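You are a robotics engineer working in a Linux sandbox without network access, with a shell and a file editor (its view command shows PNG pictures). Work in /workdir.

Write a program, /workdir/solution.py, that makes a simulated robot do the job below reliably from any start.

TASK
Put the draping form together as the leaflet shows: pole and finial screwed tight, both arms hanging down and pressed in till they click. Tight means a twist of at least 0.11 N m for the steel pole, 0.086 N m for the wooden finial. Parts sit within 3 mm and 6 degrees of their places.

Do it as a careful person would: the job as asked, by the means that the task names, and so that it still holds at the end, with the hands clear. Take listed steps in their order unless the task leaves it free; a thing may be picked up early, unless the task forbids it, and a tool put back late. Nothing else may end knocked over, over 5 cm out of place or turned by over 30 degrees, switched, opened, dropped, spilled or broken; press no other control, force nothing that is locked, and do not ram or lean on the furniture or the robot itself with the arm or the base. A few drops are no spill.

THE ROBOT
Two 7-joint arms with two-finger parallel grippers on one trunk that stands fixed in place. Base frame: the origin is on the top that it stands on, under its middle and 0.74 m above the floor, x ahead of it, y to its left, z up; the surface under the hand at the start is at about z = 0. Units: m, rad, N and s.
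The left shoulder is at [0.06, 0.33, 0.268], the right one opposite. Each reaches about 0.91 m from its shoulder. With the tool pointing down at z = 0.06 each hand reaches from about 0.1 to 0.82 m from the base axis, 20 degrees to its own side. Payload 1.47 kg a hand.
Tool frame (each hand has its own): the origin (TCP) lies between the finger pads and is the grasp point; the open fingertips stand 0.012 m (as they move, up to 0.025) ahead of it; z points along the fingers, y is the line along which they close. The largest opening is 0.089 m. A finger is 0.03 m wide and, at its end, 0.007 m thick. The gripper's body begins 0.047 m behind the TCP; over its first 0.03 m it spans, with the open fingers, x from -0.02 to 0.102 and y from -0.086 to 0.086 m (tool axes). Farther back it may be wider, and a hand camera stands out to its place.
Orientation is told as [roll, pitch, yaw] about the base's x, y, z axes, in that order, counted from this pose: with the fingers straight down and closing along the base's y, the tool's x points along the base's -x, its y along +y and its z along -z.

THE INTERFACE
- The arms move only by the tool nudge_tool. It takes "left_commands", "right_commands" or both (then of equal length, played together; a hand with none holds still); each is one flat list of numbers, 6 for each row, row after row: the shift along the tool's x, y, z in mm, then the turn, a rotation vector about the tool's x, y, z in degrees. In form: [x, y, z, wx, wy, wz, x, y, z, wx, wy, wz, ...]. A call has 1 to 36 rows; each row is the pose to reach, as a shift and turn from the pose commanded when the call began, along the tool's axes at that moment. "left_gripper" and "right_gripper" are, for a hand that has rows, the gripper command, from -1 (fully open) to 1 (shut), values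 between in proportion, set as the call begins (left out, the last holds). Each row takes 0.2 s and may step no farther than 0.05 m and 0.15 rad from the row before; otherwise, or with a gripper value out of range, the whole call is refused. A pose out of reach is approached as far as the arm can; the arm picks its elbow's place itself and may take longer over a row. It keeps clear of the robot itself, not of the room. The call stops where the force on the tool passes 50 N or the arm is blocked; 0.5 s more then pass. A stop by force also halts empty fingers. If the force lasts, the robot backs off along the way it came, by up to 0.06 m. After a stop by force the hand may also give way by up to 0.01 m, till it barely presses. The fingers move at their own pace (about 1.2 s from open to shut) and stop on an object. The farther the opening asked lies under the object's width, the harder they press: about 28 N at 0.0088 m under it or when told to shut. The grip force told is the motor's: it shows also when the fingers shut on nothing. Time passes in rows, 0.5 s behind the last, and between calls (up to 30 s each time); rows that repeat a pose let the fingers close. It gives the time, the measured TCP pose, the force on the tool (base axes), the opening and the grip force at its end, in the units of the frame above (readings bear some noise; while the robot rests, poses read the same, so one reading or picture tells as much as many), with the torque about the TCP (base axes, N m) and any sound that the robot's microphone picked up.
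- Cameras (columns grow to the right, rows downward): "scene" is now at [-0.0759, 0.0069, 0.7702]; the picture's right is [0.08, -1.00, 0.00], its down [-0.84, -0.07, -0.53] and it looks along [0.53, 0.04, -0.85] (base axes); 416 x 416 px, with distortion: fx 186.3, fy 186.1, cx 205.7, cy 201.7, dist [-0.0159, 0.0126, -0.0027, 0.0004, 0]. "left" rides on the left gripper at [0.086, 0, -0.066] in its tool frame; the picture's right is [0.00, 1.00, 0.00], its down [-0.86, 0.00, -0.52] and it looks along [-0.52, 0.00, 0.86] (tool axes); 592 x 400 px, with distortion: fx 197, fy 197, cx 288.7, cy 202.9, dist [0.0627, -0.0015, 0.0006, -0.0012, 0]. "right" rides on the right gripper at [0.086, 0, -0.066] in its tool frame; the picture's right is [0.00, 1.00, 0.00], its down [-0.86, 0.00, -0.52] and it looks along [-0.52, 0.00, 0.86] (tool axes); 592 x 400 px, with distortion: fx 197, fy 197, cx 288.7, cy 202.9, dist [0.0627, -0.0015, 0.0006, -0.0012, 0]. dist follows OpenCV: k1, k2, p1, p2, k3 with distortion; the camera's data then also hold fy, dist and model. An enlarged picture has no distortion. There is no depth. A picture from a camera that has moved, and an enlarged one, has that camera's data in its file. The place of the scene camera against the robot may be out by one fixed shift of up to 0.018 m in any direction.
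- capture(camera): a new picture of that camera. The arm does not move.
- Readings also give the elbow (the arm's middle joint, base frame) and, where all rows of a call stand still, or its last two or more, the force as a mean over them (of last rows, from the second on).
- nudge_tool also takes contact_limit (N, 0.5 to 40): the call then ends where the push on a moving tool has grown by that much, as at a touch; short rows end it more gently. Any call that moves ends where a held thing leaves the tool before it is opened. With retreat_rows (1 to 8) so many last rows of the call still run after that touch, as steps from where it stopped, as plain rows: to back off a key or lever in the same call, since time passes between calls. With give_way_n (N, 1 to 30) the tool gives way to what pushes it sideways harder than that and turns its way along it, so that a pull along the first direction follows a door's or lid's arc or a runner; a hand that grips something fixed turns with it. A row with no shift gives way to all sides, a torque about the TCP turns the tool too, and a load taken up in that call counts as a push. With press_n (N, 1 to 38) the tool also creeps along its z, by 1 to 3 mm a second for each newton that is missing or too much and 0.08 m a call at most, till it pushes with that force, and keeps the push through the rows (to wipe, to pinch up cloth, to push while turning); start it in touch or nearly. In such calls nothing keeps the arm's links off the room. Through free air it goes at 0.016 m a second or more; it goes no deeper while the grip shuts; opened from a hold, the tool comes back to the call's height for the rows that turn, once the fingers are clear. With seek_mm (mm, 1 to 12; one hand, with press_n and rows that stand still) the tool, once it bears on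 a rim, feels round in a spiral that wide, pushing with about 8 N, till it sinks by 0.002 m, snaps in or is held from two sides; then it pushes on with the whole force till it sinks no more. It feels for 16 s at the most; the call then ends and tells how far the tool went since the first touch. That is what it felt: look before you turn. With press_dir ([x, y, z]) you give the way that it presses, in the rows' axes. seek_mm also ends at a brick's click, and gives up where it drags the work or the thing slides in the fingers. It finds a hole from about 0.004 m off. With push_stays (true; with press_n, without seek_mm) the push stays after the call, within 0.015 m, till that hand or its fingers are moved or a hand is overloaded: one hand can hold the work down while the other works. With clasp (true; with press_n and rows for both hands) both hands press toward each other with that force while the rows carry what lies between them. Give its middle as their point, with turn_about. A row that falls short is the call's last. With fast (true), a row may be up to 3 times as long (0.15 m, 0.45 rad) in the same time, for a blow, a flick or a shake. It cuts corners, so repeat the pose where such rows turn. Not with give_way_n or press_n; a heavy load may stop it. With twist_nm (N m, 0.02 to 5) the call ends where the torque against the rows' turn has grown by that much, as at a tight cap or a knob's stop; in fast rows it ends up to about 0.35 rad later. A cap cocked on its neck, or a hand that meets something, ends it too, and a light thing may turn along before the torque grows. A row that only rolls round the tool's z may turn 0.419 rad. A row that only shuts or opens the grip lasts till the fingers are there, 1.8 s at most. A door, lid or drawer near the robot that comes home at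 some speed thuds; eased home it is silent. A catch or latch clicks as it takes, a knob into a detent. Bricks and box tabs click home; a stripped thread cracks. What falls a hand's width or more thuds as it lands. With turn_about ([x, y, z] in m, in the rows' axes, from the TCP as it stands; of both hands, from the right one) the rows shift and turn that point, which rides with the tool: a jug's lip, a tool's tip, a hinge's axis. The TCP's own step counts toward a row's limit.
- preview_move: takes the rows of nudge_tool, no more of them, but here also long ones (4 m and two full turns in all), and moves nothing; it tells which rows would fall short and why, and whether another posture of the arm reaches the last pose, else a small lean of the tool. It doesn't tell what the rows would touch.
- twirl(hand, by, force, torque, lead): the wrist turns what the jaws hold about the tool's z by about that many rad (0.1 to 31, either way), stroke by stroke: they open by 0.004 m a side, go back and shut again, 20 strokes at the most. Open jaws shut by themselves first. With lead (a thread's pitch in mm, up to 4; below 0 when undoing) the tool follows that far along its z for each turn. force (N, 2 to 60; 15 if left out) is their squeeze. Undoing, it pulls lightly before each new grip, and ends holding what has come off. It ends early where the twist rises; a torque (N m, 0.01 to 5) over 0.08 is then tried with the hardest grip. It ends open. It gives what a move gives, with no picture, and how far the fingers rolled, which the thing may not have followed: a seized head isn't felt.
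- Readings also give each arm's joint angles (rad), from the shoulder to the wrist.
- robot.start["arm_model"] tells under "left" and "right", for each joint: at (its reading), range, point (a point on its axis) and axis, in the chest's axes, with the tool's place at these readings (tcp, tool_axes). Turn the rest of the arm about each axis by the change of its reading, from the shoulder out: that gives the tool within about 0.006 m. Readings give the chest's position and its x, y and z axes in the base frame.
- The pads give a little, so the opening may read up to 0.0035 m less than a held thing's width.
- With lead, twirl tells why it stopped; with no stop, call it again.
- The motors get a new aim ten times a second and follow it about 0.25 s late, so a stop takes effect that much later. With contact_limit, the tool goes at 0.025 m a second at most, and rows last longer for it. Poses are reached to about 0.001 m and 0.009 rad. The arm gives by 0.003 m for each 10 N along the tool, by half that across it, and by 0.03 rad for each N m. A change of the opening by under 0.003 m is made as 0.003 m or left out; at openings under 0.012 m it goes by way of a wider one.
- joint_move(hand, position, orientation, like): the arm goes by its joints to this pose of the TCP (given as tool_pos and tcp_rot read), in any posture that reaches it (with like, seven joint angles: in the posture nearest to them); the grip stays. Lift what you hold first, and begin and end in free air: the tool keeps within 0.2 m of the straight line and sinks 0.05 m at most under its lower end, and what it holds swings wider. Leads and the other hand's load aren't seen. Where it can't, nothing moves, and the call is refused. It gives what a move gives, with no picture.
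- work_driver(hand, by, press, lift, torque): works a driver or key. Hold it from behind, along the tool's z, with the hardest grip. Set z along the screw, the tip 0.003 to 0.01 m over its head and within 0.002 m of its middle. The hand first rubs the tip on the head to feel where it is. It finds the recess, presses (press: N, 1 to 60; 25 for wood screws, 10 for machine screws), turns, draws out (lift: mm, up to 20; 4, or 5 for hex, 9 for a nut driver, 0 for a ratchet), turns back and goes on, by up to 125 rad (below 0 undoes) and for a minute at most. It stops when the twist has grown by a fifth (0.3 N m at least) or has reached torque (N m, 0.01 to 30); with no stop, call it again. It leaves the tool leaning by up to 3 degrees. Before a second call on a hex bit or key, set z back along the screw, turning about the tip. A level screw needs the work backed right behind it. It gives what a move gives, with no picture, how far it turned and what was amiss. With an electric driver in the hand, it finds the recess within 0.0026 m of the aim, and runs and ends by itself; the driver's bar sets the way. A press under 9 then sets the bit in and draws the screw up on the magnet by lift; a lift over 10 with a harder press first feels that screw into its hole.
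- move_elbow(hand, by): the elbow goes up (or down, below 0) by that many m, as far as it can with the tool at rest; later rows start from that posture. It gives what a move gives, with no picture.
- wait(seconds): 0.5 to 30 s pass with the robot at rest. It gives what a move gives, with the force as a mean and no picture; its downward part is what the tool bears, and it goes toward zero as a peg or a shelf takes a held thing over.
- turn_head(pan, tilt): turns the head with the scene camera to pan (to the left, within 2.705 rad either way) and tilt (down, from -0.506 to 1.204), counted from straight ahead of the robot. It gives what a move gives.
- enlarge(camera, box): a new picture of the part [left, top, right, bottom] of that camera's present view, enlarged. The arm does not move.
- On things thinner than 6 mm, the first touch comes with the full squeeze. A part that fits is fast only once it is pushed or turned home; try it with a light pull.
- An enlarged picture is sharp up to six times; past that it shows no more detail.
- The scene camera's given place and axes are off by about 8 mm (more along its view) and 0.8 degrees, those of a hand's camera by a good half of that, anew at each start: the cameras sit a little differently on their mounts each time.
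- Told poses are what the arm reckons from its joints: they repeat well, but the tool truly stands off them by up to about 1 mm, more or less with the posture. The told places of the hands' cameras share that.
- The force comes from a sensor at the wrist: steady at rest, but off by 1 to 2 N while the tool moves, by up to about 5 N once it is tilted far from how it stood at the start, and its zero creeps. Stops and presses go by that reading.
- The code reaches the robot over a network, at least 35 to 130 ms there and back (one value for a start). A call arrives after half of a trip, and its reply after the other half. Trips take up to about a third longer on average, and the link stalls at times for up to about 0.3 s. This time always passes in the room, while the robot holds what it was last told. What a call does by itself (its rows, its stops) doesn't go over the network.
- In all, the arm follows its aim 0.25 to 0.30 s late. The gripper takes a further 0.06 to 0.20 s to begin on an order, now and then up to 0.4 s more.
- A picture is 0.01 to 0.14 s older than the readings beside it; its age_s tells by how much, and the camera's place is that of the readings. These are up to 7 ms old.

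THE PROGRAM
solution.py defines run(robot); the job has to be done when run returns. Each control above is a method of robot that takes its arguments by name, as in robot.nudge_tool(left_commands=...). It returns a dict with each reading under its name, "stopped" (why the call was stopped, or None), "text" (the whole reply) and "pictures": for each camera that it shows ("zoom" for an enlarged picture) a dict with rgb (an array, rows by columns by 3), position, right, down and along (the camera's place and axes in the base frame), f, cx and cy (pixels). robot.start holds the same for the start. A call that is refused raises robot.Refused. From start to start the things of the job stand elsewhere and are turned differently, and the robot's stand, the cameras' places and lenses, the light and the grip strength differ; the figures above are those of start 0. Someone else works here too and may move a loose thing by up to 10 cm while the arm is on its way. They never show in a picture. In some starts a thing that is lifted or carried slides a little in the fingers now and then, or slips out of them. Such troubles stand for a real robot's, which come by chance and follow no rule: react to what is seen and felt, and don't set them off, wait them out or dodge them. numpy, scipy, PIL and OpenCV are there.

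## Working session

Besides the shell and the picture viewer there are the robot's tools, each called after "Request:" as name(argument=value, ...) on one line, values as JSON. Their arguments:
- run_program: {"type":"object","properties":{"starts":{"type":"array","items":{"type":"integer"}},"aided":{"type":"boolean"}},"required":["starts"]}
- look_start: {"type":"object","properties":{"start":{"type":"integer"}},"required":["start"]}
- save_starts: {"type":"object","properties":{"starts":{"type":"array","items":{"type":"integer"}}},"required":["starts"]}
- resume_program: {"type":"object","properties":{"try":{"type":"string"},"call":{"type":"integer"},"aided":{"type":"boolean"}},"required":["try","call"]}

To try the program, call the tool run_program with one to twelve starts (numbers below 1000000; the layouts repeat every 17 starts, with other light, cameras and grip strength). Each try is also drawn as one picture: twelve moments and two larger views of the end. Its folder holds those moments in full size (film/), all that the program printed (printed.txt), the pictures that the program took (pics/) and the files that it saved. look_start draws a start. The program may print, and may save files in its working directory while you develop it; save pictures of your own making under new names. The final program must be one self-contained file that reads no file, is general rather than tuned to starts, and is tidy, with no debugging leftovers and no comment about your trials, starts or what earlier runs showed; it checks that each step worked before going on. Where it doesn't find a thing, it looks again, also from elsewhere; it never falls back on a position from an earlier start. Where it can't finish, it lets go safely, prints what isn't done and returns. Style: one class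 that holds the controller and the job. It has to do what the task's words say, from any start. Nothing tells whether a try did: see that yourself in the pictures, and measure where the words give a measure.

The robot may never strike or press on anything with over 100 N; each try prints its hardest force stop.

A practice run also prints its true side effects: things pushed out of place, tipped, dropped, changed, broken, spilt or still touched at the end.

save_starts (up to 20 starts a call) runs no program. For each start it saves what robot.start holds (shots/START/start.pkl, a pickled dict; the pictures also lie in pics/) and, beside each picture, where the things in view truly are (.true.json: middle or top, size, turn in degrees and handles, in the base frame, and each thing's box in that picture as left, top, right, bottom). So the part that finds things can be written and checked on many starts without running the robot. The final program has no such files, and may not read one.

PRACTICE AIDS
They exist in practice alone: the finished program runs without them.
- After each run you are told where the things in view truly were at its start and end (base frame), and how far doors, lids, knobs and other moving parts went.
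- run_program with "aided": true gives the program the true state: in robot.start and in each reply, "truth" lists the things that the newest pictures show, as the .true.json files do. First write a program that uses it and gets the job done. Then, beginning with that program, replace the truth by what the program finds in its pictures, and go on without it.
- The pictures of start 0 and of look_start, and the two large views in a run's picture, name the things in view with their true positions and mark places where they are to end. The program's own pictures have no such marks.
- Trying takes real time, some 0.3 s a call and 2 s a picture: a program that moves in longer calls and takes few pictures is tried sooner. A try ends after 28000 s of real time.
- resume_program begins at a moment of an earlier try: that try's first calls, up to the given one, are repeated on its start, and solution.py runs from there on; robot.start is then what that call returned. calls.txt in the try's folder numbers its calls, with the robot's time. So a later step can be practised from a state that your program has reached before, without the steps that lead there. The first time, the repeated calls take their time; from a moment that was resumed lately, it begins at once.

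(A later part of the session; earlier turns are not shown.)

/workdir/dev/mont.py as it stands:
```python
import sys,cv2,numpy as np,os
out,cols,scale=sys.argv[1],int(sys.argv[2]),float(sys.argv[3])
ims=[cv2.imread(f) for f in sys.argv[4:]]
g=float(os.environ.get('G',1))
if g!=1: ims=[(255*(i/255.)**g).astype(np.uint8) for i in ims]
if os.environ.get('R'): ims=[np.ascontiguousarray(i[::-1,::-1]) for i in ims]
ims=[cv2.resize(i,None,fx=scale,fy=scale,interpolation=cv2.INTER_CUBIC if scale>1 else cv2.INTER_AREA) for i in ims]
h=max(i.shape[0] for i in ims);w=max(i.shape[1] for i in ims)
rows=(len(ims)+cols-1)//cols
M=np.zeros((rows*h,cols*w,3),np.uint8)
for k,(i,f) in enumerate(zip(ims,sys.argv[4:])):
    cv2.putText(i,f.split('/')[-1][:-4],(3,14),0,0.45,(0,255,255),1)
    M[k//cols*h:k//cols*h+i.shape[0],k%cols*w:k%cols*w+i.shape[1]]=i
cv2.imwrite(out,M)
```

```bash
cd /workdir; cat src/35_finding.py src/80_run.py
```

```text
    # ---- Finding things ----

    @staticmethod
    def likeness(view, colour):
        """How near each pixel comes to a colour, from 0 to 1. The bluest part of the picture is taken for the table."""
        if not hasattr(view, 'tints'):
            red, green, blue = np.log(cv2.GaussianBlur(view.rgb.astype(np.float32), (0, 0), 0.8) + 4).transpose(2, 0, 1)
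            tints = np.dstack([red - green, blue - green, green])
            view.tints = tints - np.median(tints[blue - red >= np.percentile(blue - red, 75)], axis=0)
        middle, spread = np.array(COLOURS[colour], np.float32)
        return 1 / (1 + ((((view.tints - middle) / spread) ** 2).sum(axis=2) / 5) ** 3)

    def sample(self, view, image, points, outside=0.0):
        """The values of an image of this view where these points of the room appear."""
        spots = self.pixels(view.lens, place(inverse(self.eye(view)), points)).clip(-9, 9999)
        return ndimage.map_coordinates(image, np.moveaxis(spots, -1, 0)[::-1], order=0, cval=outside)

    def covered(self, view, names=()):
        """The part of a picture that the robot or one of the named things takes up."""
        mask, inward = np.zeros(view.rgb.shape[:2], np.uint8), inverse(self.eye(view))
        ball = unit(np.random.default_rng(0).normal(size=(150, 3)))
        clouds = [centre + radius * ball for centre, radius in zip(*view.balls)]
        for cloud in clouds + [place(self.things[name], self.kind(name).points) for name in names]:
            cloud = place(inward, cloud)
            if cloud[:, 2].min() > 0.02:
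                cv2.fillConvexPoly(mask, cv2.convexHull(self.pixels(view.lens, cloud).astype(np.int32)), 1)
        return mask > 0

    def find_table(self, view):
        """Finds the table's top. The room's walls run along its far edge and its right one."""
        votes = np.where(self.covered(view), 0, (self.likeness(view, 'table') > 0.5) - 0.15).astype(np.float32)
        steps = np.arange(-1.3, 1.3, 0.01)
        grid = np.dstack([*np.meshgrid(steps, steps), np.zeros((len(steps),) * 2)])
        best = -np.inf
        for angle in np.arange(-140, -39, 1.5) * DEG:
            sums = cv2.boxFilter(self.sample(view, votes, place(turn(Z * angle), grid)), -1,
                                 tuple(np.rint(TABLE_SIZE / 0.01).astype(int).tolist()), borderType=cv2.BORDER_CONSTANT)
            if sums.max() > best:
                best, self.table = sums.max(), turn(Z * angle) @ shift(grid.reshape(-1, 3)[sums.argmax()])
        right, far = TABLE_SIZE / 2
        self.walls = [box((-2, far, 0), (2, 2, 2), self.table), box((right + 0.05, -2, 0), (2, 2, 2), self.table)]

    def on_table(self, spots, margin=0.0):
        return (np.abs(place(inverse(self.table), spots)[..., :2]) < TABLE_SIZE / 2 - margin).all(axis=-1)

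    def attitudes(self, name):
        """All the ways in which a thing can rest on the table with its middle over the origin."""
        kind, poses = self.kind(name), []
        for rest in kind.rests:
            span = kind.period if abs(rest[2, 2]) > 0.999 else 2 * np.pi
            reach = np.linalg.norm(place(rest, kind.points - kind.middle)[:, :2], axis=1).max()
            count = int(span * reach / (2.5 * kind.grain)) + 1
            poses += [self.resting(name, turn(Z * span * index / count) @ rest, np.zeros(3)) for index in range(count)]
        return poses

    def colour_map(self, view, name, scale):
        """Where a picture looks like a thing; what is known to be something else is left undecided.

        Bare steel has little colour of its own, so it has to stand out from what is round it as well."""
        colour = self.kind(name).colour
        likeness = self.likeness(view, colour)
        if colour == 'steel':
            around = cv2.medianBlur(view.rgb, 2 * int(np.clip(0.02 * scale, 2, 60)) + 1)
            step = np.log(cv2.GaussianBlur(view.rgb.astype(np.float32), (0, 0), 0.8) + 4) - np.log(around + np.float32(4))
            likeness *= 1 - np.exp(-((step[..., 0] - step[..., 2]) / 0.13) ** 2 - (step[..., 1] / 0.22) ** 2)
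        others = [other for other, pose in self.things.items() if pose is not None and other != name
                  and self.kind(other).colour in (colour, 'paper') and self.kind(other).colour != 'steel']
        return np.where(self.covered(view, others), 0.2, likeness).astype(np.float32)

    def placements(self, view, name, colours, spots, blur):
        """Poses at these spots of the table in which a thing matches the colours and the edges, the best first."""
        kind, inward, found = self.kind(name), inverse(self.eye(view)), []
        soft = cv2.GaussianBlur(cv2.dilate(colours, np.ones((int(blur) + 1,) * 2)), (0, 0), blur / 2)
        wide = cv2.dilate(soft, np.ones((int(blur * (1 + 2 * kind.radius / kind.grain)),) * 2))
        spots = spots[self.sample(view, wide, spots + kind.middle[2] * Z * (len(kind.rests) == 1)) > 0.4]
        for attitude in self.attitudes(name):
            left = spots
            for number, least in ((3, 0.15), (12, 0.25), (48, 0.3)):
                shade = self.sample(view, soft, left[:, None] + place(attitude, kind.samples[:number]), 0.2).mean(axis=1)
                left, shade = left[shade > least], shade[shade > least]
            for _ in range(3):
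                if not len(left):
                    break
                best = left[shade.argmax()]
                near = np.linalg.norm(left - best, axis=1) < 0.08
                tried = np.flatnonzero(near)[np.argsort(-shade[near])[:200]]
                edge, share, normals = self.outline(view, kind.skin, inward @ shift(best) @ attitude, spacing=3 * blur)
                if len(edge) > 8:
                    ends = place(attitude, kind.skin.edges[edge, :2])
                    points = place(inward, (ends[:, 0] + share[:, None] * (ends[:, 1] - ends[:, 0]))[:, None] + left[tried])
                    contrast = self.contrast(view, self.pixels(view.lens, points), normals, blur)
                    merit = shade[tried] * np.minimum(contrast / 0.4, 1).mean(axis=0)
                    found.append((merit.max(), shift(left[tried[merit.argmax()]]) @ attitude))
                left, shade = left[~near], shade[~near]
        return [pose for _, pose in sorted(found, key=lambda item: -item[0])]

    def search(self, view, name, middle=(0.3, 0, 0), reach=0.75):
        """Guesses at where a thing lies within reach of a point of the table, the best first."""
        kind = self.kind(name)
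        scale = view.lens[0, 0] / np.linalg.norm(self.eye(view)[:3, 3] - middle)
        blur = float(np.clip(np.rint(0.6 * kind.grain * scale), 1, 12))
        colours = self.colour_map(view, name, scale)
        steps = np.arange(-reach, reach, kind.grain)
        spots = np.stack(np.meshgrid(steps + middle[0], steps + middle[1], [0]), -1).reshape(-1, 3)
        spots, guesses = spots[self.on_table(spots, 0 if name in self.dropped else 0.04)], []
        for pose in self.perches(view, name) or self.placements(view, name, colours, spots, blur):
            rivals = [guess for guess in guesses
                      if np.linalg.norm(place(guess.pose, kind.middle) - place(pose, kind.middle)) < 0.6 * kind.radius]
            if len(guesses) < 12 and len(rivals) < 4 and all(
                    np.linalg.norm(rotation_vector(inverse(rival.pose) @ pose)) > 0.5 for rival in rivals):
                guesses.append(self.loose_guess(name, pose))
        for guess in guesses:
            self.fit([view], [guess], [max(step * blur, 2.5) for step in (4, 2.5, 1.5, 0.8, 0)])
            guess.merit = guess.score * self.distinctness(view, guess, colours, blur) * self.likelihood(guess)
        return sorted(guesses, key=lambda guess: -guess.merit)

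    def distinctness(self, view, guess, colours, blur):
        """How much more a picture has a thing's colour within the guess's outline than just outside it."""
        kind, inward = self.kind(guess.names[0]), inverse(self.eye(view)) @ guess.pose
        mask = np.zeros(colours.shape, np.uint8)
        corners = self.pixels(view.lens, place(inward, kind.points)).clip(-9999, 9999)
        cv2.fillConvexPoly(mask, cv2.convexHull(corners.astype(np.int32)), 1)
        rim = cv2.dilate(mask, np.ones((int(8 * blur) + 1,) * 2)) > cv2.dilate(mask, np.ones((int(2 * blur) + 1,) * 2))
        inside = self.sample(view, cv2.dilate(colours, np.ones((3, 3))), place(guess.pose, kind.samples), 0.2).mean()
        return np.sqrt(max(inside - colours[rim].sum() / max(rim.sum(), 1), 0))

    def likelihood(self, guess):
        """Less than one for a part that lies otherwise than such parts are laid out."""
        return 1 if guess.names[0].split()[0] in ('arm', 'finial') or guess.pose[2, 2] > 0.99 else 0.8

    def perches(self, view, name):
        """The pose of the pole on a peg of its block, as a list that is empty unless the picture shows it there."""
        if name != 'pole' or self.things.get('block') is None:
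            return []
        pole = self.best_fit([view], [self.loose_guess(name, self.things['block'] @ shift(along, 0, .016))
                                      for along in (-.03, .03)], (14, 8, 4, 2.5))
        return [pole.pose] * int(pole.score > 0.5 and pole.count > 15)

    def loose_guess(self, name, pose):
        """A guess for a thing that rests on the table."""
        kind = self.kind(name)
        if name.startswith('arm'):
            return self.guess(name, pose, (5, 5, .3, 12, 0, 4), pivot=shift(place(pose @ LIMB, (0, 0, -.075))) @ turn(Z * bearing((pose @ LIMB)[:3, 2])))
        upright = abs(pose[2, 2]) > 0.99
        return self.guess(name, pose, (kind.grain / MM * 2,) * 2 + ((.3, 0, 0, 5 * (kind.period > 0)) if upright else (.5, 3, 3, 8)))

    def overview(self, vantage, scale=3):
        """A picture of the table from the head, or of a part of it from a hand held high; None if there is none."""
        if vantage not in self.overviews:
            camera, spot = vantage
            for hand in HANDS:
                if hand != camera:
                    self.park(hand)
            if spot is None:
                view = self.panorama(camera, [(x, y, z) for x in (0, .75) for y in (-.6, .6) for z in (0, .27)], scale)
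            else:
                view = None if self.held[camera] else self.look_at(
                    camera, np.array(spot), .25, self.lookouts(np.array(spot), (.48, .54), np.array([62, 74, 86]) * DEG, AROUND), THINGS)
            self.overviews[vantage] = view
        return self.overviews[vantage]

    def locate(self, names):
        """Looks for things all over the table: from the head, and from the hands for as long as one is in doubt."""
        merits = dict.fromkeys(names, 0.35)
        self.things.update(dict.fromkeys(names))
        self.lost |= set(names)
        for vantage in VANTAGES:
            doubtful = [name for name in names if merits[name] < 0.6]
            view = self.overview(vantage) if doubtful else None
            for name in doubtful if view is not None else ():
                for guess in self.search(view, name)[:1]:
                    self.note('  located', vantage[0], name, guess.merit, guess.pose[:3, 3])
                    if guess.merit > merits[name]:
                        merits[name], self.things[name] = guess.merit, guess.pose
        self.lost -= set(names)

    def confirmed(self, view, name):
        """A thing's pose as fitted anew to a picture, and whether the picture agrees with it; None if it can't tell."""
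        guess = self.loose_guess(name, self.things[name])
        self.fit([view], [guess], (14, 8, 4, 2.5))
        return guess.pose, None if guess.count < 12 or 0.3 < guess.score < 0.55 else guess.score > 0.3

    def loose(self):
        return [name for name in THINGS if self.things.get(name) is not None and name not in self.form]

    def align_head(self):
        """Finds how the head's camera really sits, from the foot as a hand's camera has measured it."""
        view = self.overview(VANTAGES[0])
        for seen in self.search(view, 'foot', self.things['foot'][:3, 3], 0.07)[:1]:
            self.mounts['scene'] = inverse(view.told) @ shift((self.things['foot'] - seen.pose)[:3, 3]) @ self.eye(view)
            self.fit([view], [self.guess('foot', self.things['foot'], np.zeros(6))], camera='scene')

    def survey(self):
        """Finds the table and all that is on it, and checks the cameras against each other."""
        self.find_table(self.capture('scene'))
        self.lost, self.overviews = set(THINGS), {}
        for hand in HANDS:
            self.slide(hand, Z * max(0.45 - self.tool(hand)[2, 3], 0), step=0.04)
        self.call('turn_head', pan=0, tilt=1.0)
        self.lenses['scene'] = self.call('capture', camera='scene')['pictures']['scene']
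        self.locate(['foot'])
        if self.things['foot'] is None:
            raise Setback('the foot was not found')
        middle = self.things['foot'][:3, 3]
        view = self.look_from_near(middle, 0.16, 0, ['foot'])
        for guess in self.search(view, 'foot', middle, 0.07)[:1] if view is not None else ():
            self.things['foot'] = guess.pose
            self.align_head()
        self.locate(THINGS[1:])
        self.mark('located')
        if any(self.things[name] is None for name in ('leaflet', 'torso', 'pole', 'cage')):
            raise Setback('not all of the tall things were found')
        for hand in HANDS:
            self.calibrate(hand)
        self.align_head()
        self.locate(THINGS[1:])

    def refresh(self):
        """Checks in a new picture from the head that all is where it was, and looks for what is not."""
        self.overviews = {}
        view = self.overview(VANTAGES[0], scale=2)
        self.overviews = {}
        form = self.form_guess((6, 6, .5, 0, 0, 0))
        self.fit([view], [form])
        moved = [name for name in THINGS if name not in self.form and self.holder(name) is None
                 and (self.things[name] is None or self.confirmed(view, name)[1] is False)]
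        self.note('refresh', form.score, form.count, (form.pose - self.things['foot'])[:3, 3] / MM, moved)
        if form.count > 30 and form.score < 0.45:
            self.find_form()
        self.locate(moved)

    def find_form(self):
        stack = {name: self.things.pop(name) for name in self.form}
        self.locate(['foot'])
        found = self.things['foot']
        self.things.update(stack)
        if found is None:
            raise Setback('the foot was not found')
        self.move_form(found)
        view = 'torso' in self.form and self.look_from_near(place(self.things['torso'], 0.16 * Z), 0.1, 0, self.form)
        if view:
            self.look_at_torso(view.camera)

    def inspect(self, name):
        """Measures from close by, and from two sides, where a loose thing is and how it lies."""
        self.things[name] = None if self.things[name] is None else self.find_lying(name)
        if self.things[name] is None and name in self.dropped:
            self.things[name] = self.find_caught(name)
        if self.things[name] is None:
            raise Setback(f'the {name} was not found')

    def find_lying(self, name):
        """The pose of a thing on the table, near where it is thought to be; None if it is not there."""
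        kind, views, guesses = self.kind(name), [], []
        for reach in (0.12, 0.04):
            middle = place(self.things[name], kind.middle)
            view = self.look_from_near(middle, kind.radius, 0.8 * reach - 0.01, [name, 'block'], *views)
            if view is None:
                break
            if not views:
                self.update_neighbours(view, name)
            views.append(view)
            guesses += [guess for guess in self.search(view, name, middle * (1, 1, 0), reach)[:4] if guess.merit > 0.2]
            if not guesses:
                break
            self.things[name] = guesses[0].pose
        for guess in guesses:
            guess.spread[2] = 5 * MM if name in ('finial', 'pole') else guess.spread[2]
            if name in self.dropped and self.distances(place(guess.pose, kind.points), self.scenery({name: None}))[:, :-1].min() < 0:
                guess.spread[2:5] = np.maximum(guess.spread[2:5], (5 * MM, 6 * DEG, 6 * DEG))
            self.fit(views, [guess], (30, 20, 14, 8, 4, 2.5))
        best = max(guesses, key=lambda guess: (guess.score + guess.worst) * self.likelihood(guess), default=None)
        best = best and self.polish(views, best)
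        self.note('inspected', name, np.array([guess.score for guess in guesses] + [0]), best and best.worst, best and best.pose[:3, 3], best and best.pose[:3, 2])
        return best.pose if best is not None and best.worst > 0.4 else None

    def most_coloured(self, views, name, spots):
        """Of some points of the room, the one that has a part's colour in the most pictures."""
        kind, votes = self.kind(name), []
        for view in views:
            blur = 0.4 * kind.radius * view.lens[0, 0] / np.linalg.norm(self.eye(view)[:3, 3] - spots.mean(axis=0))
            votes.append(self.sample(view, cv2.GaussianBlur(self.likeness(view, kind.colour), (0, 0), blur), spots))
        return spots[np.sort(votes, axis=0)[-3:].prod(axis=0).argmax()]

    def views_of(self, spot, size, elevations=(25, 40, 55)):
        """Up to two close pictures of a spot on or near the form, from different sides."""
        views = []
        for _ in range(2):
            view = self.look_from_near(spot, size, 0.03, self.form, *views, elevations=elevations)
            views += [view] * (view is not None)
        return views

    def hiding_places(self, name):
        """Pictures and guesses for a part that is not on the table: on its seat, or where its colour shows on other things."""
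        kind = self.kind(name)
        if name in SEATS and SEATS[name][0] in self.form:
            spot = place(self.seat(name), kind.middle)
            views = self.views_of(spot, kind.radius)
            yield views, [self.guess(name, self.seat(name) @ shift(0, 0, height) @ turn(Z * kind.period * share), (2, 2, 2, 1, 1, 5))
                          for height in (0, 0.003, 0.006) for share in np.arange(0, 1, 1 / (1 + 5 * (kind.period > 0)))]
            yield views, self.tumbled(name, views, spot)
        if name in ('ring', 'plate', 'finial'):
            points = np.concatenate([place(self.things[other], self.kind(other).points) for other in self.form + self.loose()
                                     if self.kind(other).colour not in (kind.colour, 'paper')])
            spot = self.most_coloured([view for view in map(self.overview, VANTAGES) if view is not None], name,
                                      self.random.normal(self.random.choice(points, 50000), kind.radius / 2))
            views = self.views_of(spot, kind.radius)
            yield views, self.tumbled(name, views, spot)

    def tumbled(self, name, views, spot):
        """Guesses for a part in any attitude near a spot."""
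        kind = self.kind(name)
        if views and kind.colour not in ('steel', 'linen'):
            spot = self.most_coloured(views, name, self.random.normal(spot, 0.012, (5000, 3)))
        return [self.guess(name, shift(spot) @ turn(Z * angle) @ turn(Y * tilt) @ shift(-kind.middle), (4, 4, 4, 10, 10, 10))
                for tilt in AROUND[:13:2] for angle in AROUND[::3]]

    def find_caught(self, name):
        """The pose of a dropped part that is on its seat or is caught on something; None if none is seen."""
        kind = self.kind(name)
        for views, guesses in self.hiding_places(name):
            if len(views) == 2:
                best = self.best_fit(views, guesses, (30, 20, 14, 8, 4, 2.5))
                colour = min(self.sample(view, self.likeness(view, kind.colour), place(best.pose, kind.samples)).mean()
                             for view in views)
                self.note('caught', name, best.worst, best.count, colour, best.pose[:3, 3], best.pose[:3, 2])
                if best.worst > 0.42 and colour > 0.25:
                    return best.pose
        return None

    def update_neighbours(self, view, name):
        """Takes from a close picture of one thing what it shows of the others."""
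        for other in self.loose():
            pose, agreed = self.confirmed(view, other)
            if agreed and other != name:
                self.things[other] = pose
            elif (name, other) == ('pole', 'block'):
                for guess in self.search(view, other, pose[:3, 3], 0.12)[:1]:
                    self.things[other] = guess.pose if guess.merit > 0.5 else self.things[other]

    # ---- The whole of it ----

    def look_at_stand(self):
        """Measures from two sides where the part of the form below the torso stands."""
        guess = self.joint_guess({name: self.things[name] for name in self.form[:self.form.index('torso')]}, (3, 3, .2, 0, 0, 0))
        self.fit(self.views_of(place(guess.pose, 0.05 * Z), 0.06, (15, 30)), [guess], (30, 20, 14, 8, 4, 2.5))
        self.note('stand', guess.score, guess.count, (guess.pose - self.things['foot'])[:3, 3] / MM)
        if guess.score > 0.35:
            self.move_form(guess.pose)

    def sway(self):
        """How far the finial stands aside from the axis of the foot."""
        return (place(self.things['finial'], 0.02 * Z) - self.things['foot'][:3, 3]) * (1, 1, 0)

    def straighten(self):
        """The torso has play on its pole. Nipping the finial from two sides, right over the foot, sets it straight."""
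        self.look_at_stand()
        hand = self.reach_finial(np.pi / 2)
        middle = np.r_[self.things['foot'][:2, 3], self.tool(hand)[2, 3]] - 0.15 * self.sway()
        for angle in (0, np.pi / 2):
            self.glide(hand, frame(middle, -Z, self.aims[hand][:3, 1]) @ turn(-Z * angle), rest=1)
            self.steer(hand, (0, 0, 0), middle)
            self.set_opening(hand, 0)
            self.rest(hand)
            self.set_opening(hand, 0.049)
        self.leave_finial(hand)
        self.note('straight', self.sway() / MM)
        if np.linalg.norm(self.sway()) > 2.3 * MM:
            raise Setback('the torso still leans')

    def back_off(self, hand):
        """Opens fingers that are shut on something they do not carry, and goes back to where the close work began."""
        self.aims[hand] = self.tool(hand)
        if self.held[hand] is None and self.opening(hand) > 0.003 and self.now[hand + '_finger_force'] > 5:
            self.set_opening(hand, self.opening(hand) + PLAY)
        way = (self.berths[hand] - self.tool(hand))[:3, 3]
        if np.linalg.norm(way) > 0.003 and self.room(self.situation(hand), self.joints(hand)[None])[0] < 0:
            self.slide(hand, way, step=0.01, contact_limit=10)

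    def empty_hands(self):
        for hand in HANDS:
            if self.held[hand]:
                self.put_down(hand, self.any_rest(self.held[hand][0]))

    def persist(self, label, step, attempts=14):
        """Tries a step till it works, each time after a new look round; tells whether it did."""
        self.shunned = {hand: [] for hand in HANDS}
        for attempt in range(attempts):
            try:
                if attempt:
                    for hand in HANDS:
                        self.back_off(hand)
                if attempt % 4 == 2:
                    self.hand_back()
                if attempt % 2 == 0:
                    self.empty_hands()
                if step != self.survey:
                    self.refresh()
                step()
                return True
            except Setback as setback:
                print(f'{label}: {setback}')
                self.note('SETBACK', label, setback)
                self.mark(f'setback_{self.stage}_{attempt}')
        return False

    def work(self, first=0):
        steps = [('finding the parts', self.survey), ('making room', self.make_room),
                 ('screwing the pole on', self.screw_pole), ('tightening the pole', self.tighten_pole),
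                 ('the pincushion', lambda: self.stack('ring')), ('the cage', lambda: self.stack('cage')),
                 ('making room', self.make_room), ('the torso', lambda: self.stack('torso')),
                 ('the neck plate', lambda: self.stack('plate')), ('the finial', self.screw_finial),
                 ('the first arm', lambda: self.mount_arm('arm 1', SOCKETS[0])),
                 ('the second arm', lambda: self.mount_arm('arm 2', SOCKETS[1])),
                 ('setting the torso straight', self.straighten)]
        for index, (label, step) in list(enumerate(steps))[first:]:
            self.stage = index
            if not self.persist(label, step) and step != self.make_room:
                print('Not done: ' + ', '.join(label for label, _ in steps[index:]))
                break
            self.mark(f'step{index}')
        else:
            print('The draping form is put together.')
        self.withdraw()

    def withdraw(self):
        """Lets go of everything and takes both hands clear."""
        for action in (lambda: [self.back_off(hand) for hand in HANDS], self.empty_hands, self.empty_hands,
                       lambda: [self.park(hand) for hand in HANDS]):
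            try:
                action()
            except Setback as setback:
                print(f'withdrawing: {setback}')
```

```bash
cd /workdir; cat src/60_job.py
```

```text
    # ---- The stack ----

    def grips(self, name):
        return self.arm_grips(name) if name.startswith('arm') else GRIPS[name]

    def awkward(self, name):
        """Whether a part could hardly be taken as it lies, once all before it are put together."""
        if name == 'finial' and self.things[name][2, 2] < 0.96:
            return True
        later = {**dict.fromkeys(ORDER[:ORDER.index(name)]), 'outline': self.things['foot']}
        return not any(cost < 5 for cost, _, _ in self.pick_options(name, self.grips(name), things=later)[:1])

    def make_room(self):
        """While the form is still low, stands the finial up and moves the parts that would later be out of reach."""
        for name in ('finial', 'plate', 'arm 1', 'arm 2'):
            if self.holder(name):
                self.put_down(self.holder(name), self.any_rest(name))
            if self.things[name] is not None and self.awkward(name):
                self.inspect(name)
                if name == 'finial':
                    self.stand_up(name)
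                if (name.startswith('arm') or self.things[name][2, 2] > 0.96) and self.awkward(name):
                    self.bring_near(name)

    def bring_near(self, name):
        grips = self.grips(name) + (self.arm_grips(name, (-.045, -.03, -.015, -.135)) if name.startswith('arm') else [])
        self.relocate(name, grips, [shift(-self.things[name][:3, 3]) @ self.things[name]])

    def any_rest(self, name):
        """All attitudes in which a load may be set down."""
        rests = list(self.kind(name).rests)
        if name.startswith('arm'):
            return [turn(X * angle) @ rests[0] for angle in AROUND[::2]]
        return rests + [inverse(rest) for rest in rests[1:]] if name in TIPPING else rests[:1]

    def on_seat(self, name):
        """Whether a part of the stack sits in its place, or on its thread, although it is not counted so yet."""
        error = inverse(self.seat(name)) @ self.things[name]
        return (np.linalg.norm(error[:2, 3]) < 0.006 and error[2, 2] > 0.98
                and -0.004 < error[2, 3] < (SEATS[name][2] if name in THREADS else 0.004))

    def fetch(self, name):
        """Takes a part of the stack, unless a hand has it already, and carries it over its seat; gives the hand.

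        A part that is found on its thread is only taken hold of. For another one found in its place there is no hand."""
        hand = self.holder(name)
        if hand is not None and self.load_pose(hand)[2, 2] < 0.9:
            self.put_down(hand, self.any_rest(name))
            hand = None
        if hand is None:
            self.inspect(name)
            if self.on_seat(name) and name not in THREADS:
                return None
            if not self.stand_up(name):
                raise Setback(f'the {name} could not be stood up')
            choice = self.choose_grip(name, GRIPS[name], lambda hand, hold, **changes: self.seat_plan(
                hand, name, hold, AROUND[::2], **changes))
            if choice is None:
                self.bring_near(name)
                raise Setback(f'the {name} was out of reach')
            hand, grip = choice
            if self.on_seat(name):
                self.straddle(hand, name, grip)
                self.clasp(hand, name, self.things[name], grip.width)
                self.things[name] = None
                return hand
            self.take(hand, name, grip)
            self.mark(name + '_taken')
        if self.approach(hand, *self.seat_plan(hand, name, self.held[hand][1])) is None:
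            raise Setback(f'the {name} cannot be brought to its seat')
        self.rest(hand)
        self.look_at_load(hand)
        return hand

    def thread_on(self, hand, play):
        """Lines the load up with its seat and lowers it; it has to come within this play of the seat."""
        name = self.held[hand][0]
        entry = SEATS[name][2]
        for height in (self.gap(hand), entry + 0.008):
            self.hover(hand, height)
            tip = place(self.seat(name), entry * Z + self.mouth(hand))
            base = place(self.things['torso'], PARTS['torso'].points) if 'torso' in self.form else self.form_points()
            self.line_up(hand, [self.zoom(hand, base), self.zoom(hand, [tip, self.load_pose(hand)[:3, 3]], 0.03)])
        self.hover(hand, entry + 0.004)
        if name == 'ring':
            self.feel_down(hand, POLE_SHOULDER + 0.008, 0.002)
            self.line_up(hand, [self.zoom(hand, self.form_points())])
            self.hover(hand, POLE_SHOULDER + 0.004)
        self.feel_down(hand, -0.002, play + 0.002)

    def settle(self, name):
        """Counts a part as being on its seat."""
        self.things[name] = frame(self.seat(name)[:3, 3], self.seat(name)[:3, 2], self.things[name][:3, 1])
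        self.form.append(name)

    def stack(self, name):
        hand = self.fetch(name)
        if hand is not None:
            self.thread_on(hand, 0.006)
            self.let_go(hand, SEATS[name][2] + 0.03 if name in ('ring', 'cage') else 0.07)
        self.settle(name)

    def true_up(self, hand):
        """Catches the thread of a load that sits askew in the fingers, and takes it anew along its axis."""
        name, hold = self.held[hand]
        if angle_between(hold[:3, 2], -Z) < 2 * DEG and abs(hold[0, 3]) < 0.002:
            return
        axis = shift(self.load_pose(hand)[:3, 3])
        for _ in range(4):
            self.glide(hand, axis @ turn(-Z * 0.2) @ inverse(axis) @ self.aims[hand])
        pose = frame(self.load_pose(hand)[:3, 3], Z, self.tool(hand)[:3, 1])
        grasp = pose @ GRIPS[name][0].tools[0]
        self.set_opening(hand, GRIPS[name][0].width + PLAY)
        self.glide(hand, grasp, step=0.005, rest=1)
        self.steer(hand, (0, 0, 0), grasp[:3, 3])
        self.held[hand] = name, inverse(self.tool(hand)) @ pose
        self.note('trued up', angle_between(hold[:3, 2], -Z) / DEG, hold[:3, 3] / MM)

    def stroke(self, hand, pitch):
        """Turns what is between the fingers a quarter turn along its thread, backward if the pitch is below zero.

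        Longer strokes would swing the elbow about. Gives the way along the thread, and whether the twist rose."""
        arm, sense = self.arms[hand], np.sign(pitch)
        wound = sense * self.joints(hand)[6] * np.sign(arm.axes[6] @ arm.tool[:3, 2])
        if wound > 0.8:
            self.glide(hand, self.aims[hand] @ turn(-Z * sense * (wound - 0.4)))
        begun = self.aims[hand]
        reply = self.call('twirl', hand=hand, by=1.6 * sense, force=60, torque=0.07 if pitch > 0 else 0.4, lead=pitch)
        self.aims[hand] = self.tool(hand)
        self.note('twirl', reply['stopped'], reply['fingers rolled'], self.tool(hand)[:3, 3], self.joints(hand), self.opening(hand), self.force(hand))
        if self.opening(hand) < 0.005:
            raise Setback('there is nothing to turn between the fingers')
        advance = abs(reply['fingers rolled']) * pitch * MM / (2 * np.pi)
        self.glide(hand, shift(-advance * Z) @ begun)
        return advance, bool(reply['stopped'])

    def screw_down(self, hand, pitch):
        """Lets the load stand on its thread and turns it down till it is snug; where it jams early, it is turned back."""
        self.true_up(hand)
        name = self.held[hand][0]
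        least = min(0.8 * THREADS[name], self.gap(hand) - 0.0025)
        self.things[name], self.held[hand] = self.load_pose(hand), None
        self.dropped.add(name)
        way = jams = 0
        while way < THREADS[name] + 3 * pitch * MM and jams < 6:
            advance, snug = self.stroke(hand, pitch)
            way, jams = way + advance, jams + snug
            if snug and way >= least:
                return self.settle(name)
            if snug and jams % 2 == 0:
                way += sum(self.stroke(hand, -pitch)[0] for _ in range(3))
        raise Setback(f'the {name} did not take its thread')

    def screw_pole(self):
        if 'pole' not in self.form:
            hand = self.fetch('pole')
            if self.gap(hand) > SEATS['pole'][2]:
                self.thread_on(hand, 0.007)
            self.screw_down(hand, 1.25)
            self.set_opening(hand, 0.032)
            self.slide(hand, 0.07 * Z, rest=1)
            self.look_at_form(hand)

    def tighten_pole(self):
        """Takes the pole by its collar and swings the hand round it till the twist is well over what is asked."""
        axis = shift(self.things['pole'][:3, 3])
        swings = [axis @ turn(-Z * angle) @ inverse(axis) for angle in (0, 0.3, 0.6)]
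        grasps = np.concatenate([self.things['pole'] @ grip.tools for grip in GRIPS['collar']])
        away = [unit(grasp[:3, 2] * (-1, -1, 0)) * 0.05 + 0.04 * Z for grasp in grasps]
        tracks = [[shift(back) @ grasp, shift(back / 3) @ grasp] + [swing @ grasp for swing in swings]
                  + [swings[-1] @ shift(back) @ grasp] for grasp, back in zip(grasps, away)]

        def situations(hand, **changes):
            return [self.situation(hand, .047, **changes)] + [self.situation(hand, .047, touching=self.form, **changes)] * 5

        hand = min(HANDS, key=lambda hand: self.rate(hand, tracks, situations(hand, other=None))[1].min())
        self.set_opening(hand, 0.047)
        index = self.approach(hand, tracks, situations(hand))
        if index is None:
            raise Setback('the collar of the pole is out of reach')
        self.glide(hand, tracks[index][1], rest=1)
        before = self.things['foot']
        self.look_at_form(hand)
        axis = shift(self.things['pole'][:3, 3])
        grasp = self.things['foot'] @ inverse(before) @ grasps[index]
        self.glide(hand, grasp, step=0.005, rest=1, contact_limit=6)
        self.steer(hand, (0, 0, 0), grasp[:3, 3])
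        twists, unloaded = [0.0, 0.0], self.twist_about(hand, axis[:3, 3])
        self.set_opening(hand, 0)
        while len(twists) < 17 and min(twists[-2:]) < 0.15:
            self.glide(hand, axis @ turn(-Z * 0.04) @ inverse(axis) @ self.aims[hand], rest=1)
            twists.append(self.twist_about(hand, axis[:3, 3]) - unloaded)
        self.note('collar', index, np.array(twists), self.force(hand))
        self.set_opening(hand, 0.047)
        self.slide(hand, unit(self.tool(hand)[:3, 2] * (-1, -1, 0)) * 0.05 + 0.04 * Z)
        if sorted(twists)[-2] < 0.135:
            raise Setback('the pole did not get tight')

    def twist_about(self, hand, point):
        """The torque on the tool about an upright axis through a point."""
        return (self.now[hand + '_torque'] + np.cross(self.tool(hand)[:3, 3] - point, self.force(hand)))[2]

    def hold_plan(self, hand, grips, **changes):
        """Tracks that bring the fingers straight on to the torso, and their situations."""
        torso = changes.get('things', self.things)['torso']
        tools = np.concatenate([torso @ grip.tools for grip in grips])
        opening = (grips[0].width + PLAY) * (grips[0].width > 0)
        close = self.situation(hand, opening, None, self.form, **changes)
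        return (np.array([[tool @ shift(0, 0, -back) for back in (0.075, 0.035, 0)] for tool in tools]),
                [self.situation(hand, opening, None, **changes), close, close])

    @staticmethod
    def penalties(grips):
        return np.concatenate([np.full(len(grip.tools), grip.penalty) for grip in grips])

    def spun(self, angle):
        """Where the torso and all that it carries would be after a spin about the pole."""
        change = self.things['torso'] @ turn(Z * angle) @ inverse(self.things['torso'])
        return {name: change @ self.things[name] for name in self.form[self.form.index('torso'):]}

    def upper_guess(self, spread, angle=0.0):
        """The torso and all that it carries, as one thing to be fitted; it rocks and spins on the tip of the pole."""
        upper = self.joint_guess(self.spun(angle), spread)
        upper.pivot = shift(place(upper.pose, SEATS['torso'][2] * Z))
        return upper

    def move_upper(self, torso):
        change = torso @ inverse(self.things['torso'])
        self.things.update({name: change @ pose for name, pose in self.spun(0).items()})

    def look_at_torso(self, hand):
        """Finds how the torso stands and how far it has spun on the pole."""
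        view = self.zoom(hand, place(self.things['torso'], PARTS['torso'].points), 0.015)
        upper = self.best_fit([view], [self.upper_guess((1.5, 1.5, .5, 1.2, 1.2, 6), angle * DEG)
                                       for angle in sorted(range(-84, 90, 12), key=abs)], (30, 20, 14, 8, 4, 2.5))
        self.note('upper', upper.score, upper.count, (upper.pose - self.things['torso'])[:3, 3] / MM, rotation_vector(upper.pose @ inverse(self.things['torso'])) / DEG)
        if upper.score < 0.35:
            raise Setback('the torso is not where it was')
        self.move_upper(upper.pose)

    def hold_torso(self, hand):
        """Takes the torso by the neck, with the jaws closing along the line of the shoulders."""
        grips = GRIPS['neck']
        self.set_opening(hand, grips[0].width + PLAY)
        tracks, situations = self.hold_plan(hand, grips)
        index = self.go_to_best(hand, tracks, situations, self.penalties(grips))
        if index is None:
            raise Setback('the torso cannot be held')
        grasp = inverse(self.things['torso']) @ tracks[index][-1]
        self.glide(hand, tracks[index][0], rest=1)
        self.look_at_torso(hand)
        goal = self.things['torso'] @ grasp
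        if angle_between(goal[:3, 1], tracks[index][-1][:3, 1]) > 15 * DEG:
            raise Setback('the torso has spun')
        self.glide(hand, goal @ shift(0, 0, -0.04))
        self.glide(hand, goal, step=0.005, rest=1, contact_limit=4)
        self.steer(hand, (0, 0, 0), goal[:3, 3])
        self.set_opening(hand, 0)
        self.note('holding', index, self.opening(hand), self.force(hand))

    def bar_shoulder(self, hand, drop):
        """Puts the shut fingers in the way of the torso's shoulder, so that it cannot spin on the pole
        when the other hand, having come down by the drop, turns the finial."""
        self.set_opening(hand, 0)
        tracks, situations = self.hold_plan(hand, GRIPS['stop'], other=self.swept_balls(OTHER[hand], drop))
        index = self.go_to_best(hand, tracks, situations)
        if index is None:
            raise Setback('the torso cannot be kept from spinning')
        self.glide(hand, tracks[index][1])
        self.glide(hand, tracks[index][2], step=0.005, contact_limit=3)
        self.note('bar', index)

    def release_torso(self, hand):
        self.set_opening(hand, self.opening(hand) + PLAY)
        self.glide(hand, self.aims[hand] @ shift(0, 0, -0.075))

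    def swept_balls(self, hand, drop):
        """The balls of an arm whose hand spins about its axis, this far below where it is."""
        balls = self.hand_balls(0.036)[0]
        balls = np.vstack([np.c_[place(shift(0, 0, drop) @ turn(Z * angle), balls[:, :3]), balls[:, 3]] for angle in AROUND[::2]])
        return self.standing_balls(hand, balls=balls)

    def reach_finial(self, angle):
        """Puts the open fingers of a hand round the finial on the torso, with room to turn by an angle; gives the hand."""
        tools = self.things['finial'] @ GRIPS['finial'][0].tools
        tracks = np.array([[shift(0, 0, .05) @ tool] + [tool @ turn(-Z * angle * share) for share in np.linspace(0, 1, 6)]
                           + [shift(0, 0, .05) @ tool @ turn(-Z * angle)] for tool in tools])

        def situations(hand, **changes):
            close = self.situation(hand, .049, None, self.form, **changes)
            return [self.situation(hand, .049, None, **changes)] + [close] * 7

        hand = min((hand for hand in HANDS if self.held[hand] is None),
                   key=lambda hand: self.rate(hand, tracks, situations(hand, other=None))[1].min())
        self.set_opening(hand, .049)
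        index = self.approach(hand, tracks, situations(hand))
        if index is None:
            raise Setback('the finial is out of reach')
        before = self.things['finial']
        self.glide(hand, tracks[index][0], rest=1)
        self.look_at_torso(hand)
        grasp = shift((self.things['finial'] - before)[:3, 3]) @ tracks[index][1]
        self.glide(hand, grasp, step=0.005, rest=1, contact_limit=4)
        self.steer(hand, (0, 0, 0), grasp[:3, 3])
        return hand

    def leave_finial(self, hand):
        self.set_opening(hand, 0.049)
        self.slide(hand, 0.05 * Z, rest=1)
        self.look_at_torso(hand)

    def screw_finial(self):
        if 'finial' in self.form:
            hand = self.reach_finial(-1.6)
            self.bar_shoulder(OTHER[hand], 0)
            any(self.stroke(hand, 1.0)[1] for _ in range(8))
        else:
            hand = self.fetch('finial')
            self.bar_shoulder(OTHER[hand], self.gap(hand))
            if self.gap(hand) > SEATS['finial'][2]:
                self.look_at_load(hand)
                self.thread_on(hand, 0.007)
            self.mark('finial_on')
            self.screw_down(hand, 1.0)
        twist = self.tighten_finial(hand)
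        self.leave_finial(hand)
        self.back_off(OTHER[hand])
        if twist < 0.115:
            raise Setback('the finial did not get tight')

    def tighten_finial(self, hand):
        """Turns the snug finial on in small steps till the twist is well over what is asked; gives the twist."""
        twists, unloaded = [0.0, 0.0], self.rest(hand)[hand + '_torque'][2]
        self.set_opening(hand, 0)
        while len(twists) < 24 and min(twists[-2:]) < 0.135:
            self.glide(hand, self.aims[hand] @ turn(Z * 0.04), rest=1)
            twists.append(self.now[hand + '_torque'][2] - unloaded)
        self.note('finial twists', np.array(twists))
        return sorted(twists)[-2]
```

```bash
cd /workdir; source dev/sh.sh; cat dev/sh.sh; f 045_start98 1006 1100 | cut -c1-220 | head -150
```

```text
f() { awk -v a=$2 -v b=$3 '{n=substr($2,2)+0; if (n>=a && n<=b) print}' /workdir/runs/$1/log.txt | grep -v "  best\|MARK\|  option\|squeeze\|relax" | sed 's/^\[[0-9]* //; s/ c[0-9]*\]//' | cut -c1-150; }
m() { d=/workdir/runs/$1; c=$2; s=$3; shift 3; fs=(); for p in "$@"; do fs+=($d/fit_$p*); done; python3 /workdir/dev/mont.py /tmp/a.png $c $s "${fs[@]}"; }
#1006 entered [-2.00 0.00] [-1.83 0.11 -8.57] [0.6577 0.4959 0.2286] [2.60 0.30 0.50]
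#1007 SETBACK the second arm the peg of arm 2 did not go into its socket
#1011   hand over 62 [2.38 2.42 2.43 2.62]
#1012 SETBACK the second arm the arm 2 slipped out of the fingers
#1018 refresh 0.7595 310 [-3.03 -0.76 -0.02] []
#1026 inspected arm 2 [0.6344 0.3531 0.339 0.3481 0.9545 0.6235 0.5494 0.582 0] 0.9681 [0.4824 0.001 0.0248] [-0.4689 0.1864 0.8633]
#1026 SETBACK the second arm no way was found to mount arm 2
#1032 refresh 0.7536 308 [-3.16 -0.88 -0.02] []
#1042 inspected arm 2 [0.8941 0.7518 0.6144 0.5355 0.8463 0.6764 0.572 0.4984 0] 0.8493 [0.4814 0.0007 0.025] [-0.4717 0.1676 0.8657]
#1042 SETBACK the second arm no way was found to mount arm 2
#1048 refresh 0.7437 308 [-3.09 -0.81 -0.03] []
#1058 inspected arm 2 [0.8546 0.7909 0.5468 0.58 0.9443 0.8141 0.589 0.566 0] 0.8751 [0.4823 0.0004 0.0245] [-0.4521 0.1983 0.8696]
#1058 SETBACK the second arm no way was found to mount arm 2
#1064 refresh 0.7363 308 [-3.17 -0.74 -0.02] []
#1074 inspected arm 2 [0.8796 0.7747 0.4357 0.5788 0.8685 0.7482 0.4557 0.5243 0] 0.8638 [0.4816 0.0004 0.0242] [-0.4676 0.1653 0.8684]
#1074 SETBACK the second arm no way was found to mount arm 2
#1080 refresh 0.7563 310 [-3.15 -0.78 -0.02] []
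#1090 inspected arm 2 [0.8789 0.8563 0.5975 0.6273 0.9627 0.8527 0.5186 0.6106 0] 0.9242 [0.4823 -0.0004 0.0234] [-0.4752 0.2004 0.8568]
#1090 SETBACK the second arm no way was found to mount arm 2
#1095 refresh 0.7522 310 [-2.93 -0.61 -0.02] []
```

```bash
cd /workdir; source dev/sh.sh; ls runs/045_start98 | head -30; ls runs/045_start98 | grep fit_ | awk -F_ '$2+0>=880 && $2+0<=1030' | tr '\n' ' '; f 045_start98 860 1006 | cut -c1-220
```

```text
calls.txt
film
film.png
fit_0018_001_s.jpg
fit_0022_002_s.jpg
fit_0022_003_s.jpg
fit_0022_004_0.jpg
fit_0022_005_s.jpg
fit_0022_006_s.jpg
fit_0022_007_s.jpg
fit_0022_008_s.jpg
fit_0022_009_s.jpg
fit_0022_010_s.jpg
fit_0022_011_s.jpg
fit_0022_012_s.jpg
fit_0022_013_s.jpg
fit_0022_014_s.jpg
fit_0025_015_s.jpg
fit_0028_016_s.jpg
fit_0055_017_0.jpg
fit_0055_017_1.jpg
fit_0055_017_2.jpg
fit_0055_017_3.jpg
fit_0055_017_4.jpg
fit_0055_017_5.jpg
fit_0055_017_6.jpg
fit_0084_018_0.jpg
fit_0084_018_1.jpg
fit_0084_018_2.jpg
fit_0084_018_3.jpg
fit_0883_260_0.jpg fit_0883_260_1.jpg fit_0887_261_b.jpg fit_0893_262_b.jpg fit_0895_263_b.jpg fit_0895_264_0.jpg fit_0903_265_b.jpg fit_0903_266_b.jpg fit_0903_267_0.jpg fit_0903_267_1.jpg fit_0909_268_b.jpg fit_0916_269_b.jpg fit_0923_270_b.jpg fit_0930_271_b.jpg fit_0937_272_b.jpg fit_0947_273_0.jpg fit_0951_274_b.jpg fit_0959_275_b.jpg fit_0964_276_b.jpg fit_0964_277_0.jpg fit_0972_278_b.jpg fit_0972_279_b.jpg fit_0972_280_0.jpg fit_0972_280_1.jpg fit_0978_281_b.jpg fit_0985_282_b.jpg fit_0992_283_b.jpg fit_0999_284_b.jpg fit_1006_285_b.jpg fit_1018_286_0.jpg fit_1022_287_s.jpg fit_1026_288_s.jpg fit_1026_289_0.jpg fit_1026_289_1.jpg fit_1026_290_0.jpg fit_1026_290_1.jpg fit_1026_291_0.jpg fit_1026_291_1.jpg fit_1026_292_0.jpg fit_1026_292_1.jpg fit_1026_293_0.jpg fit_1026_293_1.jpg fit_1026_294_0.jpg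 fit_1026_294_1.jpg fit_1026_295_0.jpg fit_1026_295_1.jpg fit_1026_296_0.jpg fit_1026_296_1.jpg fit_1026_297_b.jpg #860 load arm 2 0.8871 133 [-0.28 -0.46 -1.07] [-0.1433 0.7815 0.5884]
#861   hand over 69 [1.55 1.89 2.02 2.89]
#868 load arm 2 0.952 133 [-3.69 -0.33 2.94] [0.42 -1.08 -0.27]
#872 roll 27.33 44.62 [0.16 0.08 -4.10]
#872 peg 0.6254 162 -5.145 [-0.0203 0.0036 0.2058]
#876 taker sees 0.7334 99 [-0.3233 -0.0412 -0.0243]
#879 closed arm 2 0.0236 22.4 [0.60 0.20 -1.70]
#883 handed 0.7317 273 [-1.11 0.21 -2.30] [1.64 0.87 -0.57]
#887 load arm 2 0.8725 121 [-0.864 0.1895 0.3164] [0.89 -1.78 -0.21]
#893 upper 0.803 244 [0.0988 0.2232 0.1861] [0.0571 -0.2907 0.7684]
#895 line up 0.8252 78 0.841 198 [-0.2514 0.3387 0.0382] [2.69 -2.00 -0.38]
#903 roll 42.15 42.84 [-0.01 0.06 1.04]
#903 line up 0.5373 169 0.7216 400 [0.3121 -0.317 -0.1849] [-0.84 1.43 0.90]
#909 entered [0 0] [-0.23 -0.14 -9.12] [0.7575 0.4872 0.4162] [2.80 0.40 -1.50]
#916 entered [0.00 2.00] [-0.03 1.96 -9.71] [0.7422 0.5277 0.2724] [3.20 0.10 -1.20]
#923 entered [0.00 -2.00] [-0.26 -1.77 -7.67] [0.5914 0.4464 0.2473] [2.50 0.50 -0.70]
#930 entered [2.00 0.00] [1.50 -0.20 -10.61] [0.7009 0.4341 0.2967] [3.00 -0.30 -1.30]
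#937 entered [-2.00 0.00] [-2.76 -0.18 -10.46] [0.6791 0.2854 0.3415] [3.20 -0.70 -0.80]
#938 SETBACK the second arm the peg of arm 2 did not go into its socket
#947 refresh 0.694 309 [-1.64 0.14 -0.01] []
#951 load arm 2 0.8024 121 [-0.7797 -0.4092 0.2735] [0.89 -2.03 1.00]
#959 upper 0.8748 244 [-0.0494 0.8441 -0.0783] [0.52 0.28 -1.07]
#964 line up 0.7345 83 0.5663 196 [0.37 1.17 -0.08] [-1.90 -1.28 0.70]
#972 roll 58.63 58.04 [0.0348 -0.0141 0.502]
#972 line up 0.693 170 0.6184 404 [-0.5606 -0.4044 0.4048] [1.67 2.38 -1.12]
#978 entered [0 0] [-1.00 0.61 -7.35] [0.6522 0.4733 0.2209] [2.30 0.60 -0.90]
#985 entered [0.00 2.00] [-0.73 1.84 -9.00] [0.6953 0.5516 0.285] [2.20 0.40 -0.90]
#992 entered [0.00 -2.00] [-0.29 0.34 -7.59] [0.6428 0.4281 0.2104] [2.70 0.00 -0.90]
#999 entered [2.00 0.00] [1.99 0.60 -10.31] [0.6848 0.4833 0.2953] [3.30 -0.30 -0.60]
#1006 entered [-2.00 0.00] [-1.83 0.11 -8.57] [0.6577 0.4959 0.2286] [2.60 0.30 0.50]
```

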